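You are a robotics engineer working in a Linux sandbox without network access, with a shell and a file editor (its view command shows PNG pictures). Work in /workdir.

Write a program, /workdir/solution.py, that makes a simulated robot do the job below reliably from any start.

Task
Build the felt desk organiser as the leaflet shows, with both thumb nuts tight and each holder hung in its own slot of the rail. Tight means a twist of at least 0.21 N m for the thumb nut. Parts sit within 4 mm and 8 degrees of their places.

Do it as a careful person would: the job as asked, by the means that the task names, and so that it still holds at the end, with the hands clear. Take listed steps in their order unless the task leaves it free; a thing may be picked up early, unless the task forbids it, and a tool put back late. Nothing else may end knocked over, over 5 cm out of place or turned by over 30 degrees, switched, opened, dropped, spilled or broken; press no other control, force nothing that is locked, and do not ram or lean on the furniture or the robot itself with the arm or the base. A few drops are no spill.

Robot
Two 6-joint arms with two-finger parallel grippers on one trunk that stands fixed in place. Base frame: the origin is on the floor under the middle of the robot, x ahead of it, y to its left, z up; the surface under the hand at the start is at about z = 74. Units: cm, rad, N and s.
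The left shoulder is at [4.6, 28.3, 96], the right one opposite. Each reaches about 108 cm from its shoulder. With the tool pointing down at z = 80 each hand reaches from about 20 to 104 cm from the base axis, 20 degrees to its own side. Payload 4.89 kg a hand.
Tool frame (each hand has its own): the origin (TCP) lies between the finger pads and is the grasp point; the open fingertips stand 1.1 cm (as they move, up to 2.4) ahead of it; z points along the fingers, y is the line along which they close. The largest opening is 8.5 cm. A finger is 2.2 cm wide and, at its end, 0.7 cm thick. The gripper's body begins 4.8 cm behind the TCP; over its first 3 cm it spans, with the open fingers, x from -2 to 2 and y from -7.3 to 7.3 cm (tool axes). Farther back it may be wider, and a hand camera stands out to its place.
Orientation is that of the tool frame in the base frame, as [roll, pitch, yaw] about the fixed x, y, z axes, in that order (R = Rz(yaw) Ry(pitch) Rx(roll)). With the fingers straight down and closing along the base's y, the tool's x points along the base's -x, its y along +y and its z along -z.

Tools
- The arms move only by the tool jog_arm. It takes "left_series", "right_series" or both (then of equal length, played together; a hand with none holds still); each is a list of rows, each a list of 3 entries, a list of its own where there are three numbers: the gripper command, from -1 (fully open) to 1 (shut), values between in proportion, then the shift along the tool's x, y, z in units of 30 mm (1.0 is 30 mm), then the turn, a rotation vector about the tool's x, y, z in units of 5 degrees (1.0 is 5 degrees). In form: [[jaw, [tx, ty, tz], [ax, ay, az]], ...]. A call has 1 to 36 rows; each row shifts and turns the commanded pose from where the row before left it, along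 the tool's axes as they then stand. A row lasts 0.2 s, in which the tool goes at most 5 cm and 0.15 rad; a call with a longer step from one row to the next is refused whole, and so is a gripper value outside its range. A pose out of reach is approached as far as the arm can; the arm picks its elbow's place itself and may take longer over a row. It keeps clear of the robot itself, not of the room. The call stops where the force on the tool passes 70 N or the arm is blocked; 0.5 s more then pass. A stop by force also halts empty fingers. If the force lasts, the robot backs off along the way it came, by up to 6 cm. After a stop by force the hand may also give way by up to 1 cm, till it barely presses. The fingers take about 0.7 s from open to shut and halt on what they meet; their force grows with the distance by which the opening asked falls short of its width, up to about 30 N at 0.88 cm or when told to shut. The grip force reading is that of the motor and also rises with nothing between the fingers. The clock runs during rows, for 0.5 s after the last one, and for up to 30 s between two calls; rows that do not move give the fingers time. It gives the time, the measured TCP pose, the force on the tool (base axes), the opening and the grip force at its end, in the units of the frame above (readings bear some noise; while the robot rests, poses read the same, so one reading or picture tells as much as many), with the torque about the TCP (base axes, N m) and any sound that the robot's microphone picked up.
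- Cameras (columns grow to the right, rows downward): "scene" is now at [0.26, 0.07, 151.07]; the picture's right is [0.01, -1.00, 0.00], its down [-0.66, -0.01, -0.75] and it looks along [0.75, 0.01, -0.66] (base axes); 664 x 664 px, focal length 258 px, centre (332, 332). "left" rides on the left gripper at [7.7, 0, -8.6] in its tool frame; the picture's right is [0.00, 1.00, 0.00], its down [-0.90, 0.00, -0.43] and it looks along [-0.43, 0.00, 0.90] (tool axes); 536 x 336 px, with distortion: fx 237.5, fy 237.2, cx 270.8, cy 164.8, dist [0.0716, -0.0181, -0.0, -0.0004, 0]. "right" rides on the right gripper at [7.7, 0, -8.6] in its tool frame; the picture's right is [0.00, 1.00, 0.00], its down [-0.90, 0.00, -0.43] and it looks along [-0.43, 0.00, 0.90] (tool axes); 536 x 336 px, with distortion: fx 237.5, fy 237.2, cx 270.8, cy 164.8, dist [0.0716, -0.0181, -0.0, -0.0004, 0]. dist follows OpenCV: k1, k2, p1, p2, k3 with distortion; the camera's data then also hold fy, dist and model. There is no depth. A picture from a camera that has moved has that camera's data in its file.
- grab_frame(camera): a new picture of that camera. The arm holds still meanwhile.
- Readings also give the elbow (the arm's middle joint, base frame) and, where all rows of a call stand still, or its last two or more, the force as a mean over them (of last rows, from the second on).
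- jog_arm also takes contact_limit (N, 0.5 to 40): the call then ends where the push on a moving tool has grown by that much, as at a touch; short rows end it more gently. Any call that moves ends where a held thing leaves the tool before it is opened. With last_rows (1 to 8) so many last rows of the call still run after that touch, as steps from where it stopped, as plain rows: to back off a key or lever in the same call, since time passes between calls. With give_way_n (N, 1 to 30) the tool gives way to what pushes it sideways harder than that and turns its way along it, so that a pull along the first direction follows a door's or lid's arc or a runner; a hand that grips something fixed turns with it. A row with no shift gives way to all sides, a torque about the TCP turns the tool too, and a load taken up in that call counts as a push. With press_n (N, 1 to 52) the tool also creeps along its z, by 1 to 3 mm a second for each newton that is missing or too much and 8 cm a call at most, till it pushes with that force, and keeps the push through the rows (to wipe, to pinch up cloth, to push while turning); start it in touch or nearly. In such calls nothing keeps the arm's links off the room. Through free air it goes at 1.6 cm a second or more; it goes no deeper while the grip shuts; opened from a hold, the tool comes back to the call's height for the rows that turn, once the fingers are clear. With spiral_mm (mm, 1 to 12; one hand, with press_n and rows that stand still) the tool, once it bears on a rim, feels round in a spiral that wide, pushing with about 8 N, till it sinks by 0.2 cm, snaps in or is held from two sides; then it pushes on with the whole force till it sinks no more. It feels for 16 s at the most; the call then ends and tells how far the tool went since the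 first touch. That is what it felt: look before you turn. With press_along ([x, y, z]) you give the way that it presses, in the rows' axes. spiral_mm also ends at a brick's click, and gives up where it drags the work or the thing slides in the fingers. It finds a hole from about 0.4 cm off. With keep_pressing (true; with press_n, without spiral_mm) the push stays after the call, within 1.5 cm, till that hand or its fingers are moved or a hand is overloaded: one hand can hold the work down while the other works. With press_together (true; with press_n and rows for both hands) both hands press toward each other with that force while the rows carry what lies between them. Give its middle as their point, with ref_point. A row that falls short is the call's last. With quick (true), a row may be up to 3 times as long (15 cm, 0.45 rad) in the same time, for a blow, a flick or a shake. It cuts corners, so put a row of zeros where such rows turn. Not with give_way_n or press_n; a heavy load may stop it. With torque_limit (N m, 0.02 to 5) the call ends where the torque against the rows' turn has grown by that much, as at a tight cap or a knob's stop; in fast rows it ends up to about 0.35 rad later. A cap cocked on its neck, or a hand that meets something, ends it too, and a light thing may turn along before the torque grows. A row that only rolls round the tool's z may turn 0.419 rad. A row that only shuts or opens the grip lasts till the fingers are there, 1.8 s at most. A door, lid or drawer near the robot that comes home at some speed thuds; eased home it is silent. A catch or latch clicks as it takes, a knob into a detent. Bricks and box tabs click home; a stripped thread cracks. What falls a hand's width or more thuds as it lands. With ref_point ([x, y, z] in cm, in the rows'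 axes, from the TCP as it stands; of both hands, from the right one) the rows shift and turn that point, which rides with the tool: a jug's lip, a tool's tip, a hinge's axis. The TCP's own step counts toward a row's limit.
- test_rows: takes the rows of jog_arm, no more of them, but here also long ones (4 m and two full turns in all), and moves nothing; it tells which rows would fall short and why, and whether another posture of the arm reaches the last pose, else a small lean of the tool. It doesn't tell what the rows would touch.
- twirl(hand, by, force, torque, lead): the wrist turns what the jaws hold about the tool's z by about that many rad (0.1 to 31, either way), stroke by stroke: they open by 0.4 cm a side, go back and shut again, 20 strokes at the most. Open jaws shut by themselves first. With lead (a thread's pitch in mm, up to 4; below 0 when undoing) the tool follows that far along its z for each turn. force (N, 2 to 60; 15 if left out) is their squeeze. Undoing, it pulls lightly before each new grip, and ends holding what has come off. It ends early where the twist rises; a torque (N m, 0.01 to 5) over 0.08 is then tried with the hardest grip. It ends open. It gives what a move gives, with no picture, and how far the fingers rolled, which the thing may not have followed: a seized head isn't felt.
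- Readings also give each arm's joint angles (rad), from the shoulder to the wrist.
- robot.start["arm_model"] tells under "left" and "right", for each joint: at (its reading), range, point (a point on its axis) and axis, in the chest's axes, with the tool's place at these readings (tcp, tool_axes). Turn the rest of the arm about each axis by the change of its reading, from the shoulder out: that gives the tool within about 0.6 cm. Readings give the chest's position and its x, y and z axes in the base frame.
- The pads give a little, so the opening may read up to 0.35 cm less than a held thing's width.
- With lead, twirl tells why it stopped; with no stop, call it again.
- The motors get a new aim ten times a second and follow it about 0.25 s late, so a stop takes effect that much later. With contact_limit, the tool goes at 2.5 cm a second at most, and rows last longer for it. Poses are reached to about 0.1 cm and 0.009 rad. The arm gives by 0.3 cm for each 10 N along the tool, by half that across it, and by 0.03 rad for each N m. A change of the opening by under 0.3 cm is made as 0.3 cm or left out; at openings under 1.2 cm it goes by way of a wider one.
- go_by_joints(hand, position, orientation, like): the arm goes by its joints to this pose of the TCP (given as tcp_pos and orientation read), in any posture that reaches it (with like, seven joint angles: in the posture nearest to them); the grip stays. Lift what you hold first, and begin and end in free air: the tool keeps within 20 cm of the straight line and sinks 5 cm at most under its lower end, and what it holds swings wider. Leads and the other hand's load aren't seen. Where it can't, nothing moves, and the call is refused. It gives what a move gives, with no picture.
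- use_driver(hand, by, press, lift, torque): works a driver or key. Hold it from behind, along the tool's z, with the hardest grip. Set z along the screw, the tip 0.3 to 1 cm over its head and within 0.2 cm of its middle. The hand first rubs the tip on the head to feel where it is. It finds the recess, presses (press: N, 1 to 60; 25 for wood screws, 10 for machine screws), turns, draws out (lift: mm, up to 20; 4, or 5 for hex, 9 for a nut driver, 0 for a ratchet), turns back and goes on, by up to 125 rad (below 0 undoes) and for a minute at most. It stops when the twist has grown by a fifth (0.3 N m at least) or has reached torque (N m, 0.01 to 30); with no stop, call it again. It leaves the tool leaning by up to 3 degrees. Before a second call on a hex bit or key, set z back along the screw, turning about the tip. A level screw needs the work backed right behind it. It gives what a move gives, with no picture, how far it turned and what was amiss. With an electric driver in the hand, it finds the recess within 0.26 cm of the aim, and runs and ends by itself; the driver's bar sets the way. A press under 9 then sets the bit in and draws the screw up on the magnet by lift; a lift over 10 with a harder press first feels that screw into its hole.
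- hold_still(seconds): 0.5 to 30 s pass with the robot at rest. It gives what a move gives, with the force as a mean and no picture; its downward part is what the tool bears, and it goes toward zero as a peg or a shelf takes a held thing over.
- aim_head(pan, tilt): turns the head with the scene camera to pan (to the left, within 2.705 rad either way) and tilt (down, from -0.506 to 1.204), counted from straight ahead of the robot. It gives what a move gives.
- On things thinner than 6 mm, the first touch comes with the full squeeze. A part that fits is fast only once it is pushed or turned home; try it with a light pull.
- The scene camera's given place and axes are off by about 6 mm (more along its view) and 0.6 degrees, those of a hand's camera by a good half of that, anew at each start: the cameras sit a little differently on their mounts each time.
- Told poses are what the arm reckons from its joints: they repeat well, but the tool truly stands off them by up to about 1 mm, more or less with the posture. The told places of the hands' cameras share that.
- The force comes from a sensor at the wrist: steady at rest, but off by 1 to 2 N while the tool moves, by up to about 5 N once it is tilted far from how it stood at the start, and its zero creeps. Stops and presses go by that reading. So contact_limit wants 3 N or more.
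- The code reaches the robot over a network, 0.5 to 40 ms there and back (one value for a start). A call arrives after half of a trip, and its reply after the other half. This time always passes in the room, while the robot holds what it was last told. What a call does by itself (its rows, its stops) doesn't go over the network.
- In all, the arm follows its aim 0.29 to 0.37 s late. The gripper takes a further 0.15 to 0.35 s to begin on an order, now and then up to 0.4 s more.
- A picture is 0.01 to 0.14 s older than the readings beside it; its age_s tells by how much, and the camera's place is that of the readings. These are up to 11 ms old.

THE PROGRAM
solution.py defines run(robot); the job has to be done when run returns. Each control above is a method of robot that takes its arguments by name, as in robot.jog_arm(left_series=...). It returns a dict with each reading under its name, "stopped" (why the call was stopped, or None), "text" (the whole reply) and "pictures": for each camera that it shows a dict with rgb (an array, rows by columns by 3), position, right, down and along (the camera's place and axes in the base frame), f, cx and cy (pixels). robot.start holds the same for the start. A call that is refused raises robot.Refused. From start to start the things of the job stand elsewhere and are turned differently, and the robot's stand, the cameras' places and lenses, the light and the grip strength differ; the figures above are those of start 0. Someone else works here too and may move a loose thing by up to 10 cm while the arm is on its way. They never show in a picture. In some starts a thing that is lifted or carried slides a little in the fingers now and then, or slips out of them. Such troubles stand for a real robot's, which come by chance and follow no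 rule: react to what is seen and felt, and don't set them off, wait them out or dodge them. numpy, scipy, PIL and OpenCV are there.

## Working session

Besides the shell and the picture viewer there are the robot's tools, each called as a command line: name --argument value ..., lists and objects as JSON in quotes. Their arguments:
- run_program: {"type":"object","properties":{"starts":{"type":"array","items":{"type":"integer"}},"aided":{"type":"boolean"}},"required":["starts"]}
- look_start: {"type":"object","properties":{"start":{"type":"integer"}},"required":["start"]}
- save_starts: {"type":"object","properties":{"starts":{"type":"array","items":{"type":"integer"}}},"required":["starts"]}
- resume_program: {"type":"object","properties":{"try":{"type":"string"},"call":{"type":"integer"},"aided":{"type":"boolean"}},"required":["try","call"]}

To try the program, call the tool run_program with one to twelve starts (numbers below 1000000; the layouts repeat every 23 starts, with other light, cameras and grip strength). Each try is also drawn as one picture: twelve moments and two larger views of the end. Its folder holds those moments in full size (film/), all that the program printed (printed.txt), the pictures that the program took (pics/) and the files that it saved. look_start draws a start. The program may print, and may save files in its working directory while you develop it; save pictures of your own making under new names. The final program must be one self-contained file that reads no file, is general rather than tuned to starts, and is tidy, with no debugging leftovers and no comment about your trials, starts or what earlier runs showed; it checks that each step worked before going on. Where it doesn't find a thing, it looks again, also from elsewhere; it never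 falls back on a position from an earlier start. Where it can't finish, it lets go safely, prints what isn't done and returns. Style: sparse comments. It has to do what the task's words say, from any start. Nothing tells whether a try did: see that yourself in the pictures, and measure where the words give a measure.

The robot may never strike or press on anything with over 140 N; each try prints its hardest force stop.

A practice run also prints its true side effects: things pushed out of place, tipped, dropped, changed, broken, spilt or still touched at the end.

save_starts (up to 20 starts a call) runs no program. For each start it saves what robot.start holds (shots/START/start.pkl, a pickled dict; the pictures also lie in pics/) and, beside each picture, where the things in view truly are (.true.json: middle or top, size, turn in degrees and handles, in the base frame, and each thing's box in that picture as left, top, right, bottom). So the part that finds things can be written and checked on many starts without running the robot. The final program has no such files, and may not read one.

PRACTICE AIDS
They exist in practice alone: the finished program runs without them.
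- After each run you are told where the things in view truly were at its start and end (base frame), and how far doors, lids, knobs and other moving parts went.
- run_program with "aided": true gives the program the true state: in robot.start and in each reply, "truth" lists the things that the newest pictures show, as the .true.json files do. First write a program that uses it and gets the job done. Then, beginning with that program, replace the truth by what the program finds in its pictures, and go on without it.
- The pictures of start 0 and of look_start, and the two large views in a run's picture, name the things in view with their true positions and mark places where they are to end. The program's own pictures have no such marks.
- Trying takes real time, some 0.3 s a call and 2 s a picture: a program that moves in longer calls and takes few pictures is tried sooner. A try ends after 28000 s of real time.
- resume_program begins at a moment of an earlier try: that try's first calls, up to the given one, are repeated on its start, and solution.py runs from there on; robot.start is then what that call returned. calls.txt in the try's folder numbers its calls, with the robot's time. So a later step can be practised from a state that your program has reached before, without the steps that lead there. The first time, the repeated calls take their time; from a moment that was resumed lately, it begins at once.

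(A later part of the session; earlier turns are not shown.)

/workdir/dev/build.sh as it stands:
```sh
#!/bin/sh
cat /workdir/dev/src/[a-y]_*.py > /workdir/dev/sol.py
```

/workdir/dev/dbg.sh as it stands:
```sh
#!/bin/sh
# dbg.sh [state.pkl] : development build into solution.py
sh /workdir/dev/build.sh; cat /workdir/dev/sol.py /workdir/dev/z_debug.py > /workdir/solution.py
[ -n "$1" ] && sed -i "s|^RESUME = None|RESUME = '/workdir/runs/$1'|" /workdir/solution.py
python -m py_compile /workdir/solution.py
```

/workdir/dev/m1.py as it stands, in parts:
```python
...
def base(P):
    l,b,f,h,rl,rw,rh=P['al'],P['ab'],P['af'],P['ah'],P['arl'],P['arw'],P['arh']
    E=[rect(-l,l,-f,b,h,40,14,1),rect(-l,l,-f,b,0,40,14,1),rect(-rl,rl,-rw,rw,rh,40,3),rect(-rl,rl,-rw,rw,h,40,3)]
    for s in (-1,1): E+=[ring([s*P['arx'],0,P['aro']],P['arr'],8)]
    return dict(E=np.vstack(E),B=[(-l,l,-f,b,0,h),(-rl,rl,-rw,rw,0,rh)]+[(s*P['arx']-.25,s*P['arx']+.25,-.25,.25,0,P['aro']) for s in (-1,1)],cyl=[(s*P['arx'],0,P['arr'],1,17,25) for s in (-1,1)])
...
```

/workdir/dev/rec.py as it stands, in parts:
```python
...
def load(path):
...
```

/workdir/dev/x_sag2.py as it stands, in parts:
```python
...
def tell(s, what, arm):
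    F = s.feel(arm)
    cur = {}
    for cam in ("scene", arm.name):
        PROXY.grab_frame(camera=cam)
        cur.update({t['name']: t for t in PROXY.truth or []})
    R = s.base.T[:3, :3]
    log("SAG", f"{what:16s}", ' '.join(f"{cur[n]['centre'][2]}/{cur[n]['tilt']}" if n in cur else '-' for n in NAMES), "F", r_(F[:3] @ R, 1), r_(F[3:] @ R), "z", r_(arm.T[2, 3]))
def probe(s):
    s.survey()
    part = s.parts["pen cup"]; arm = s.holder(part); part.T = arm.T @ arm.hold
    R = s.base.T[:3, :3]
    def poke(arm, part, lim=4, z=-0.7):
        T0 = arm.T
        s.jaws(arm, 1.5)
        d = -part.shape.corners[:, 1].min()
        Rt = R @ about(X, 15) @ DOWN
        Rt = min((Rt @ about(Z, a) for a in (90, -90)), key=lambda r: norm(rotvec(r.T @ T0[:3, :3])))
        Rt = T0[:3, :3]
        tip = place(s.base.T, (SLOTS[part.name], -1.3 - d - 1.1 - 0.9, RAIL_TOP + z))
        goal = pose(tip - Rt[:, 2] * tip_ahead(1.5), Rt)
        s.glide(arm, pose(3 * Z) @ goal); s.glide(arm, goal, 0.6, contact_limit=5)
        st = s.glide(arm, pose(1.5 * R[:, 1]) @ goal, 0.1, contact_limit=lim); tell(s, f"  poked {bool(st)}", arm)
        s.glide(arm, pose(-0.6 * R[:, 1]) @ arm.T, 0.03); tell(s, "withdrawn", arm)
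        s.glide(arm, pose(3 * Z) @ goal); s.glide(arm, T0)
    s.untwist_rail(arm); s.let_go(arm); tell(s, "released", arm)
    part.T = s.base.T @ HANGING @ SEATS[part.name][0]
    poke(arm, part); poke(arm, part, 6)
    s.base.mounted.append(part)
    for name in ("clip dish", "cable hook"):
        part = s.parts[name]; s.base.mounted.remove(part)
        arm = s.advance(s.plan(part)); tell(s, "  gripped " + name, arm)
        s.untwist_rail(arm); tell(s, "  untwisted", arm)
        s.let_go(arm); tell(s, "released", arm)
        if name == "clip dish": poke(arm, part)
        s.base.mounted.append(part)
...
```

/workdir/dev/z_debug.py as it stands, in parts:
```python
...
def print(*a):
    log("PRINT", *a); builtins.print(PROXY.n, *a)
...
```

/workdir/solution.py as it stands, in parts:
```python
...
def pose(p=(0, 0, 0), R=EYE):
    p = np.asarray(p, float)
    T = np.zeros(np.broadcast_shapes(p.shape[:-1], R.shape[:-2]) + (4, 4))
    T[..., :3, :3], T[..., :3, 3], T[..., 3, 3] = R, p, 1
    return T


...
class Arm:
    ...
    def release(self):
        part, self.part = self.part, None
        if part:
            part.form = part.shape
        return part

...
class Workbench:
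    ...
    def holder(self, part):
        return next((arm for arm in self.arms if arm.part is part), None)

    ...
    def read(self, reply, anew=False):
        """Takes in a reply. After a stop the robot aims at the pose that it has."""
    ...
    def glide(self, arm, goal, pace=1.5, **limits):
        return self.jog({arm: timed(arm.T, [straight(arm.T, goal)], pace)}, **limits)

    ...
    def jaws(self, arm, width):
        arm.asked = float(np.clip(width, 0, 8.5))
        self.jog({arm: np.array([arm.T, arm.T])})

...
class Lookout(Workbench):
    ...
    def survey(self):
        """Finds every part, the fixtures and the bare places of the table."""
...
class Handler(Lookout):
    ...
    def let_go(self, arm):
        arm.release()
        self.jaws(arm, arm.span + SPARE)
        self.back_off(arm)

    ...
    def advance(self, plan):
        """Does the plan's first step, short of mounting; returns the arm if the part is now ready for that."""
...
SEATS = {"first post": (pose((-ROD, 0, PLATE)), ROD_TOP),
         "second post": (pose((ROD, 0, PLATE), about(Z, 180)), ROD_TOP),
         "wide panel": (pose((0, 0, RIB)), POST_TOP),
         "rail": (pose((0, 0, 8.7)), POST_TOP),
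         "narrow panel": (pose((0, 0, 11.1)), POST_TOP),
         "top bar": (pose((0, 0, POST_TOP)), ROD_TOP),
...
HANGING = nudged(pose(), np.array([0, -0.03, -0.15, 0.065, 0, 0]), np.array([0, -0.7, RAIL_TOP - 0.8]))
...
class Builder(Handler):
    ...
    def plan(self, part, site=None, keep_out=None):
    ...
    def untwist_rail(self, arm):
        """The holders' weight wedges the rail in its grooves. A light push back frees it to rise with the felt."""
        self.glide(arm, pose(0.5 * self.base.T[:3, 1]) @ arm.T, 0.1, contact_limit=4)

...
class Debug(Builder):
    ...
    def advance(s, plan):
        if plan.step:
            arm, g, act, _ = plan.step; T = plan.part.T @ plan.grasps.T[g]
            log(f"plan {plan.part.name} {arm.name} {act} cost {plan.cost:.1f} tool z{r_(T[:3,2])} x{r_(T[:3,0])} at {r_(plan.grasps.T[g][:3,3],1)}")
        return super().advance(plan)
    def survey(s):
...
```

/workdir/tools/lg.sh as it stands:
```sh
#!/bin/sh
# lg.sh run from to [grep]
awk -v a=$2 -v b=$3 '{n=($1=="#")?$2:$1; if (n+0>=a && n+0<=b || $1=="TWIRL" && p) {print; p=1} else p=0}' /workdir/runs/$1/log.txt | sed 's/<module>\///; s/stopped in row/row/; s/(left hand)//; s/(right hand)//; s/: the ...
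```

```bash
cd /workdir; tools/lg.sh 030_start38 1 90 | grep -v "tell/" | cut -c1-190
```

```text
  1 t1271 probe/untwist_rail r p[71.43,3.76,83.93] F[-0.9,-0.3,-1.2] M[0.05,-0.05,0.01] w4.61 STOP row 5  limit
  2 t1272 let_go/jaws r p[71.43,3.76,83.93] F[0.3,-0.4,-1.0] M[0.07,-0.01,0.04] w5.41
  3 t1274 let_go/back_off r p[70.18,3.79,88.74] F[0.0,-1.7,-1.0] M[0.25,-0.05,0.07] w5.41
# 6 SAG released         79.0/0 83.6/2 87.3/0 82.5/4 82.3/4 83.4/4 81.2/4 F [1.2,-0.1,-1.3] [0.06,0.17,0.04] z 88.73
  7 t1277 poke/jaws r p[70.18,3.79,88.73] F[0.0,-1.6,-1.4] M[0.22,-0.06,0.06] w1.47
  8 t1278 probe/poke r p[67.23,3.77,89.73] F[0.1,-0.7,-0.7] M[0.09,-0.01,0.04] w1.47
  9 t1280 probe/poke r p[67.23,3.63,87.7] F[0.5,-2.5,-1.7] M[0.24,-0.04,0.12] w1.47 STOP row 7  limit
  10 t1286 probe/poke r p[68.55,3.77,86.94] F[-0.5,-0.9,0.3] M[0.16,-0.15,0.05] w1.54 STOP row 25  limit
# 13 SAG   poked True     79.0/0 83.6/2 87.3/0 82.5/4 82.2/4 83.3/4 81.2/4 F [0.9,-0.7,0.6] [0.15,0.13,0.04] z 86.95
  14 t1294 probe/poke r p[67.96,3.79,86.88] F[2.4,-1.5,-1.1] M[0.19,0.13,0.03] w1.47
  18 t1297 probe/poke r p[67.12,3.73,89.71] F[-0.1,-1.0,-1.2] M[0.15,-0.09,0.06] w1.47
  19 t1298 probe/poke r p[70.18,3.78,88.78] F[-0.4,-1.0,-0.3] M[0.14,-0.09,0.06] w1.47
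  20 t1299 poke/jaws r p[70.19,3.77,88.76] F[-0.6,-0.7,-0.2] M[0.09,-0.09,0.03] w1.47
  21 t1300 probe/poke r p[67.17,3.82,89.69] F[0.4,-0.2,-0.5] M[0.03,0.01,0.02] w1.47
  22 t1302 probe/poke r p[67.17,3.69,87.62] F[0.4,-2.5,-1.1] M[0.25,0.0,0.16] w1.47 STOP row 7  limit
  23 t1308 probe/poke r p[68.63,3.76,86.87] F[-2.9,-1.0,1.4] M[0.14,-0.1,0.06] w1.47
# 26 SAG   poked False    78.9/0 83.5/2 87.2/0 82.4/4 82.1/4 83.2/4 81.1/4 F [0.9,-2.2,1.0] [0.06,0.14,0.06] z 86.85
  27 t1316 probe/poke r p[68.08,3.69,86.82] F[0.5,-0.5,-0.9] M[0.08,0.01,0.03] w1.47
  31 t1319 probe/poke r p[67.21,3.84,89.66] F[0.1,-0.6,-1.6] M[0.1,-0.04,0.02] w1.47
  32 t1320 probe/poke r p[70.18,3.77,88.76] F[-0.4,-0.9,-0.5] M[0.14,-0.08,0.06] w1.47
# 32 plan clip dish left mount cost 3.9 tool z[0.08,-0.04,-1.0] x[-1.0,0.0,-0.08] at [0.0,-2.1,2.4]
  36 t1331 take/travel l p[71.03,-2.56,94.15] F[-1.1,0.5,-0.2] M[-0.1,-0.17,0.0] w8.51
  37 t1333 take/jaws l p[71.04,-2.55,94.14] F[-1.1,0.7,-0.4] M[-0.1,-0.17,-0.01] w5.44
# 38 refit clip dish n1 seen [0.64] moved [-0.1,0.1,-0.0] 0.4deg err[-0.14,0.04,0.19] yaw-90.4/-90.0 tilt4.7/4
  39 t1334 probe/take l p[71.33,-2.64,89.2] F[-0.7,1.1,0.1] M[-0.16,-0.11,-0.01] w5.44
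  40 t1338 probe/take l p[71.67,-2.81,84.29] F[-0.9,0.8,0.2] M[-0.12,-0.14,0.0] w5.44
# 41 refit clip dish n1 seen [0.52] moved [-0.0,0.03,-0.04] 1.0deg err[-0.14,0.07,0.15] yaw-90.7/-90.0 tilt5.1/4
  42 t1339 take/settle l p[71.76,-2.79,84.21] F[-1.1,1.3,0.1] M[-0.21,-0.16,-0.02] w5.44
  43 t1340 take/jaws l p[71.75,-2.82,84.1] F[-1.2,0.5,0.3] M[-0.14,-0.15,-0.03] w4.61
# 46 SAG   gripped clip dish 78.9/0 83.5/2 87.2/0 82.4/4 82.1/4 83.2/4 81.1/4 F [-0.8,-1.1,0.2] [0.14,-0.16,-0.03] z 84.09
  47 t1343 probe/untwist_rail l p[71.75,-2.81,84.12] F[-0.8,0.5,0.0] M[-0.1,-0.08,-0.03] w4.61 STOP row 5  limit
# 50 SAG   untwisted      78.9/0 83.5/2 87.2/0 82.4/4 82.2/4 83.3/4 81.1/4 F [-0.9,-1.1,0.3] [0.1,-0.14,-0.03] z 84.12
  51 t1346 let_go/jaws l p[71.75,-2.81,84.12] F[-0.5,0.9,-0.2] M[-0.14,-0.08,-0.02] w5.41
  52 t1349 let_go/back_off l p[71.31,-2.78,89.13] F[-0.7,0.5,-0.1] M[-0.06,-0.1,-0.03] w5.41
# 55 SAG released         78.9/0 83.5/2 87.2/0 82.4/4 82.2/4 83.3/4 81.1/4 F [-0.1,-0.8,-0.1] [0.11,-0.01,-0.02] z 89.11
  56 t1352 poke/jaws l p[71.31,-2.78,89.12] F[-0.8,0.5,0.0] M[-0.06,-0.11,-0.03] w1.54
  57 t1353 probe/poke l p[67.85,-2.97,89.79] F[-0.8,-0.1,-0.3] M[0.01,-0.13,0.0] w1.54
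  58 t1356 probe/poke l p[67.86,-3.04,86.87] F[-1.0,-0.1,0.3] M[0.02,-0.15,0.0] w1.54
  59 t1359 probe/poke l p[68.64,-3.02,86.84] F[-0.9,0.6,-0.8] M[-0.09,-0.1,-0.01] w1.54 STOP row 14  limit
# 62 SAG   poked True     78.9/0 83.5/2 87.2/0 82.4/4 82.1/4 83.3/2 81.1/4 F [-0.6,-0.6,-0.5] [0.09,-0.1,-0.01] z 86.85
  63 t1367 probe/poke l p[68.03,-3.0,86.79] F[0.0,0.7,-0.3] M[-0.08,-0.01,-0.03] w1.54
  67 t1370 probe/poke l p[67.84,-2.96,89.75] F[-0.2,0.8,0.0] M[-0.11,-0.06,-0.02] w1.54
  68 t1371 probe/poke l p[71.34,-2.81,89.13] F[-1.3,0.5,-0.8] M[-0.07,-0.22,-0.01] w1.54
# 68 plan cable hook left mount cost 3.4 tool z[0.53,0.0,-0.85] x[-0.85,-0.02,-0.53] at [0.0,-3.6,2.8]
  70 t1373 take/travel l p[65.25,-16.64,91.6] F[0.5,1.7,-0.4] M[-0.21,0.06,-0.15] w1.54
  71 t1375 take/jaws l p[65.24,-16.64,91.6] F[0.3,2.0,-0.7] M[-0.24,0.03,-0.16] w4.19
# 72 refit cable hook n1 seen [0.53] moved [-0.03,0.21,0.01] 0.2deg err[0.01,0.12,0.52] yaw-89.2/-90.0 tilt1.8/4
  73 t1377 probe/take l p[67.8,-16.49,87.43] F[0.0,1.9,0.4] M[-0.25,0.06,-0.14] w4.19
  74 t1380 probe/take l p[70.5,-16.39,83.09] F[-0.4,2.1,-0.5] M[-0.27,-0.05,-0.17] w4.19
# 75 refit cable hook n1 seen [0.43] moved [-0.02,0.02,0.0] 0.1deg err[-0.01,0.13,0.53] yaw-89.3/-90.0 tilt1.8/4
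  76 t1381 take/jaws l p[70.49,-16.4,83.14] F[-0.5,1.9,1.3] M[-0.25,-0.04,-0.19] w2.85
# 79 SAG   gripped cable hook 78.9/0 83.5/2 87.2/0 82.4/4 82.2/4 83.3/4 81.1/4 F [-2.2,-0.5,1.3] [0.07,-0.3,-0.22] z 83.12
  80 t1384 probe/untwist_rail l p[70.5,-16.38,83.14] F[-1.2,1.9,0.7] M[-0.27,-0.1,-0.22] w2.85 STOP row 5  limit
# 83 SAG   untwisted      78.9/0 83.5/2 87.3/0 82.4/4 82.2/4 83.3/4 81.1/4 F [-2.1,-0.5,1.0] [0.06,-0.27,-0.22] z 83.14
  84 t1387 let_go/jaws l p[70.5,-16.4,83.06] F[-0.9,2.1,-0.4] M[-0.25,-0.1,-0.17] w3.58
  85 t1389 let_go/back_off l p[67.88,-16.38,87.35] F[-0.1,2.1,-0.1] M[-0.25,0.03,-0.18] w3.58
# 88 SAG released         78.9/0 83.5/2 87.3/0 82.4/4 82.2/4 83.3/4 81.1/4 F [-2.0,-0.2,-0.3] [0.02,-0.24,-0.17] z 87.33
# 88 PRINT The organiser is built.
```

```bash
cd /workdir; python - <<'E'
s=open('dev/x_sag.py').read()
a=s.index('def probe')
s=s[:a]+'''def probe(s):
    s.survey()
    part = s.parts["pen cup"]; arm = s.holder(part); part.T = arm.T @ arm.hold
    R = s.base.T[:3, :3]
    def push(v, say=True):
        s.glide(arm, pose(R @ np.array(v, float)) @ arm.T, 0.1)
        if say: tell(s, f"  push{v}", arm)
    s.untwist_rail(arm); s.let_go(arm); tell(s, "released", arm)
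    part.T = s.base.T @ HANGING @ SEATS[part.name][0]
    s.base.mounted.append(part)
    for name in ("clip dish", "cable hook"):
        part = s.parts[name]; s.base.mounted.remove(part)
        part.T = s.base.T @ pose(-0.2 * Z) @ HANGING @ SEATS[part.name][0]
        arm = s.advance(s.plan(part)); tell(s, "  gripped " + name, arm)
        push((0, 0, 0.2))
        for i in range(3): push((0, 0.1, 0.05))
        push((0, -0.15, 0)); push((0, 0, -0.1))
        arm.release(); s.jaws(arm, arm.span + 0.6); tell(s, "released", arm)
        s.jaws(arm, arm.span - 0.85); push((0, 0.25, 0.3)); 
        arm.release(); s.jaws(arm, arm.span + 0.6); tell(s, "released", arm)
        s.let_go(arm); tell(s, "released", arm)
        s.base.mounted.append(part)
Debug.build = probe
Debug.let_be = lambda s: None
'''
open('dev/x_sag2.py','w').write(s)
E
sh dev/dbg.sh 024_start38/refit_0544.pkl; cat dev/x_sag2.py >> solution.py
```

```text
(no output)
```

resume_program --try "024_start38" --call 542 --aided true

```text
start 38: the program ran to its end; ended at 1375 s after 115 calls; force stops 0; side effects: none; picture: runs/031_start38/film.png
truly, at the start (base frame, cm): organiser base middle [88.2, -6.2, 83.0], turned -86.0 degrees; grooved post middle [94.3, -27.9, 83.4], turned -92.0 degrees; grooved post middle [94.0, -34.4, 83.4], turned -92.0 degrees; wide felt panel middle [89.1, 31.6, 78.4], turned 0.0 degrees; narrow felt panel middle [89.0, 27.1, 77.3], turned 0.0 degrees; slotted rail middle [89.0, 22.2, 76.0], turned 0.0 degrees; top bar middle [90.1, 14.8, 74.5], turned 1.0 degrees; pen cup middle [72.6, -40.4, 77.7], turned 90.0 degrees; clip dish middle [71.7, -2.0, 75.6], turned -161.0 degrees; marker pocket middle [74.3, -27.2, 76.7], turned 76.0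 degrees; cable hook middle [100.9, -17.0, 76.5], turned -52.0 degrees; thumb nut middle [81.8, -35.0, 74.8], turned -13.0 degrees; thumb nut middle [74.4, -18.6, 74.8], turned 118.0 degrees; peg holder middle [94.2, -31.0, 76.0], turned -92.0 degrees; slotted holder middle [89.0, 27.1, 75.1], turned -90.0 degrees
truly, at the end (base frame, cm): organiser base middle [73.5, -6.3, 83.0], turned -90.0 degrees; grooved post middle [75.3, 8.7, 82.5], turned -89.0 degrees; grooved post middle [75.3, -21.5, 82.5], turned 91.0 degrees; wide felt panel middle [75.3, -6.4, 79.0], turned -90.0 degrees; narrow felt panel middle [75.3, -6.4, 87.3], turned -90.0 degrees; slotted rail middle [74.9, -6.3, 83.6], turned -90.0 degrees; top bar middle [75.3, -6.4, 90.7], turned -90.0 degrees; pen cup middle [72.4, 3.7, 81.2], turned -90.0 degrees; clip dish middle [72.4, -2.8, 83.4], turned -90.0 degrees; marker pocket middle [73.1, -9.7, 82.3], turned -90.0 degrees; cable hook middle [72.8, -16.6, 82.5], turned -90.0 degrees; thumb nut middle [75.3, -21.8, 92.0], turned 162.0 degrees; thumb nut middle [75.3, 9.2, 92.0], turned -39.0 degrees; peg holder middle [94.2, -31.0, 76.0], turned -92.0 degrees
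115 The organiser is built.
calls 115 clock 1375 wall 183 cpu 2 MB 112
```

```bash
cd /workdir; grep -E "SAG|Error|PRINT" runs/031*/log.txt | cut -c1-170
```

```text
# 6 SAG released         79.0/0 83.6/2 87.3/0 82.5/4 82.3/4 83.4/4 81.2/4 F [1.2, -0.1, -1.3] [0.06, 0.17, 0.04] z 88.73
# 20 SAG   gripped clip dish 78.9/0 83.6/2 87.3/0 82.5/4 82.2/4 83.4/4 81.2/4 F [0.2, -0.4, 0.2] [0.03, -0.01, 0.01] z 84.01
# 24 SAG   push(0, 0, 0.2) 79.0/0 83.7/2 87.4/0 82.6/4 82.3/4 83.6/4 81.3/4 F [0.2, -0.5, -0.2] [0.04, 0.02, 0.02] z 84.29
# 28 SAG   push(0, 0.1, 0.05) 79.0/0 83.7/2 87.4/0 82.6/4 82.4/4 83.6/4 81.3/4 F [-0.2, -2.7, 0.5] [-0.04, 0.01, 0.02] z 84.28
# 32 SAG   push(0, 0.1, 0.05) 79.0/0 83.8/2 87.5/0 82.6/4 82.4/4 83.7/4 81.4/4 F [0.8, -5.6, 0.2] [-0.05, -0.04, 0.01] z 84.33
# 36 SAG   push(0, 0.1, 0.05) 79.0/0 83.8/2 87.5/0 82.6/4 82.4/4 83.7/4 81.4/4 F [-0.6, -7.8, 0.2] [-0.1, 0.03, 0.04] z 84.33
# 40 SAG   push(0, -0.15, 0) 79.1/0 83.8/2 87.5/0 82.7/4 82.5/4 83.7/4 81.4/4 F [-0.7, -3.8, 0.2] [0.05, -0.05, -0.0] z 84.34
# 44 SAG   push(0, 0, -0.1) 79.0/0 83.8/2 87.5/0 82.6/4 82.4/4 83.6/4 81.4/4 F [-0.8, -6.3, 0.9] [0.02, 0.02, 0.03] z 84.28
# 48 SAG released         79.0/0 83.6/2 87.4/0 82.5/4 82.3/4 83.4/4 81.3/4 F [-0.1, -0.5, 0.3] [0.07, -0.03, -0.01] z 84.27
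# 53 SAG   push(0, 0.25, 0.3) 79.1/0 83.8/2 87.6/0 82.7/4 82.5/4 83.6/3 81.4/4 F [-0.3, -11.3, -0.5] [-0.09, -0.07, 0.01] z 84.47
# 57 SAG released         79.0/0 83.6/2 87.4/0 82.5/4 82.3/4 83.4/4 81.2/4 F [-0.1, -0.9, -0.2] [0.15, -0.01, -0.02] z 84.49
# 62 SAG released         79.0/0 83.6/2 87.4/0 82.5/4 82.3/4 83.4/4 81.2/4 F [-0.5, -0.6, -0.6] [0.1, -0.09, -0.03] z 89.56
# 73 SAG   gripped cable hook 79.0/0 83.6/2 87.4/0 82.5/4 82.3/4 83.4/4 81.2/4 F [-2.5, -0.4, 0.9] [-0.06, -0.24, -0.28] z 82.45
# 77 SAG   push(0, 0, 0.2) 79.0/0 83.7/2 87.4/0 82.7/4 82.3/4 83.4/4 81.3/4 F [-2.3, -0.7, 0.4] [-0.07, -0.22, -0.26] z 82.6
# 81 SAG   push(0, 0.1, 0.05) 79.1/0 83.8/2 87.5/0 82.8/4 82.5/4 83.6/4 81.4/4 F [-2.9, -2.9, 0.8] [-0.09, -0.25, -0.29] z 82.73
# 85 SAG   push(0, 0.1, 0.05) 79.1/0 83.8/2 87.6/0 82.8/4 82.5/4 83.6/4 81.4/4 F [-2.6, -5.4, 0.7] [-0.12, -0.28, -0.32] z 82.75
# 89 SAG   push(0, 0.1, 0.05) 79.1/0 83.9/2 87.6/0 82.8/4 82.5/4 83.6/4 81.5/4 F [-3.9, -8.3, 0.1] [-0.11, -0.28, -0.29] z 82.75
# 93 SAG   push(0, -0.15, 0) 79.1/0 83.9/2 87.6/0 82.8/4 82.5/4 83.6/4 81.5/4 F [-2.0, -3.4, 0.3] [-0.11, -0.26, -0.33] z 82.75
# 97 SAG   push(0, 0, -0.1) 79.1/0 83.9/2 87.6/0 82.8/4 82.5/4 83.6/4 81.5/4 F [-2.6, -3.5, 0.4] [-0.14, -0.28, -0.33] z 82.75
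# 101 SAG released         79.0/0 83.6/2 87.3/0 82.5/4 82.3/4 83.4/4 81.2/4 F [-2.7, -0.4, 0.9] [-0.12, -0.26, -0.27] z 82.67
# 106 SAG   push(0, 0.25, 0.3) 79.1/0 83.9/2 87.6/0 82.8/4 82.5/4 83.6/4 81.5/4 F [-3.9, -8.1, 0.3] [-0.15, -0.29, -0.29] z 82.95
# 110 SAG released         79.0/0 83.6/2 87.3/0 82.5/4 82.3/4 83.4/4 81.2/4 F [-3.0, -0.1, 0.5] [-0.12, -0.28, -0.32] z 82.95
# 115 SAG released         79.0/0 83.6/2 87.3/0 82.5/4 82.3/4 83.4/4 81.2/4 F [-2.2, 0.1, -0.5] [-0.02, -0.2, -0.24] z 86.3
# 115 PRINT The organiser is built.
```

```bash
cd /workdir/dev; sed -n 76,90p fake.py; ls real; cat real.py; cat ed.py; python - <<'E'
from rec import *
import glob
for f in sorted(glob.glob('/workdir/runs/029*/')):
    st=pickle.load(open(sorted(glob.glob(f+'st_*'))[0],'rb')); t=st['table']; 
    xs=[54+.5*np.flatnonzero(t[:,int((y+72)*2)])[0] for y in (-40,0,20)]; ys=-72+.5*np.flatnonzero(t[50])[[0,-1]]
    print(f[-12:],xs,ys,st['site'] is not None and st['site'][:2,3].round())
E
```

```text
  for k in map(int,sys.argv[1:]):
    t0=time.time(); r=Fake(k); b=FB(r,k)
    sol.print=lambda *a:(print('  ',*a) if 'in place' not in str(a[0]) and a[0]!='' else None)
    try: b.build(); ok="ok" if len(b.base.mounted)==12 else "FAIL"
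    except Trouble as e: ok='FAIL '+str(e)
    print(k,ok,' '.join(b.steps),f'| calls {r.calls} t {r.t:.0f} pics {r.pics} cpu {time.time()-t0:.0f}',flush=True)
10.pkl
11.pkl
12.pkl
17.pkl
21.pkl
3.pkl
5.pkl
7.pkl
9.pkl
# real.py: surveys of recorded overview pictures, cached as states
from ts import *
import os
RUNS={0:'006_start0',1:'006_start1',2:'006_start2',3:'007_start3',4:'006_start4',5:'007_start5',6:'006_start6',7:'007_start7',8:'006_start8',10:'007_start10',11:'007_start11',12:'007_start12',13:'006_start13',14:'006_start14',16:'006_start16',17:'007_start17',18:'006_start18',20:'006_start20',21:'007_start21',22:'006_start22',9:'021_start32'}
if __name__=='__main__':
  for k in map(int,sys.argv[1:]):
    b=go(RUNS[k])
    pickle.dump(dict(table=b.table,bare=b.bare,fixtures=[(t.name,t.T,[tuple(np.c_[t.shape.corners.min(0),t.shape.corners.max(0)].ravel())]) for t in b.fixtures],parts={n:p.T for n,p in b.parts.items()}),open(f'/workdir/dev/real/{k}.pkl','wb'))
def sub(p,a,b):
    import glob
    p=glob.glob('/workdir/dev/src/'+p+'*')[0]; s=open(p).read(); assert s.count(a)==1,(p,s.count(a),a); open(p,'w').write(s.replace(a,b))
def span(p,a,z,b):
    import glob
    p=glob.glob('/workdir/dev/src/'+p+'*')[0]; s=open(p).read(); assert s.count(a)==1,(p,s.count(a),a); i=s.index(a); j=s.index(z,i) if z else len(s); open(p,'w').write(s[:i]+b+s[j:])
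029_start47/ [np.float64(65.5), np.float64(65.5), np.float64(65.5)] [-72.   35.5] False
029_start48/ [np.float64(60.5), np.float64(60.5), np.float64(60.5)] [-72.   30.5] False
029_start52/ [np.float64(61.0), np.float64(61.0), np.float64(61.0)] [-72.  41.] False
029_start54/ [np.float64(60.5), np.float64(60.5), np.float64(60.5)] [-72.  41.] False
029_start59/ [np.float64(60.0), np.float64(60.0), np.float64(60.0)] [-72.  35.] False
029_start60/ [np.float64(60.5), np.float64(60.5), np.float64(60.5)] [-72.  40.] False
029_start62/ [np.float64(60.5), np.float64(60.5), np.float64(60.5)] [-72.  31.] False
029_start63/ [np.float64(60.5), np.float64(60.5), np.float64(60.5)] [-72.  31.] False
```

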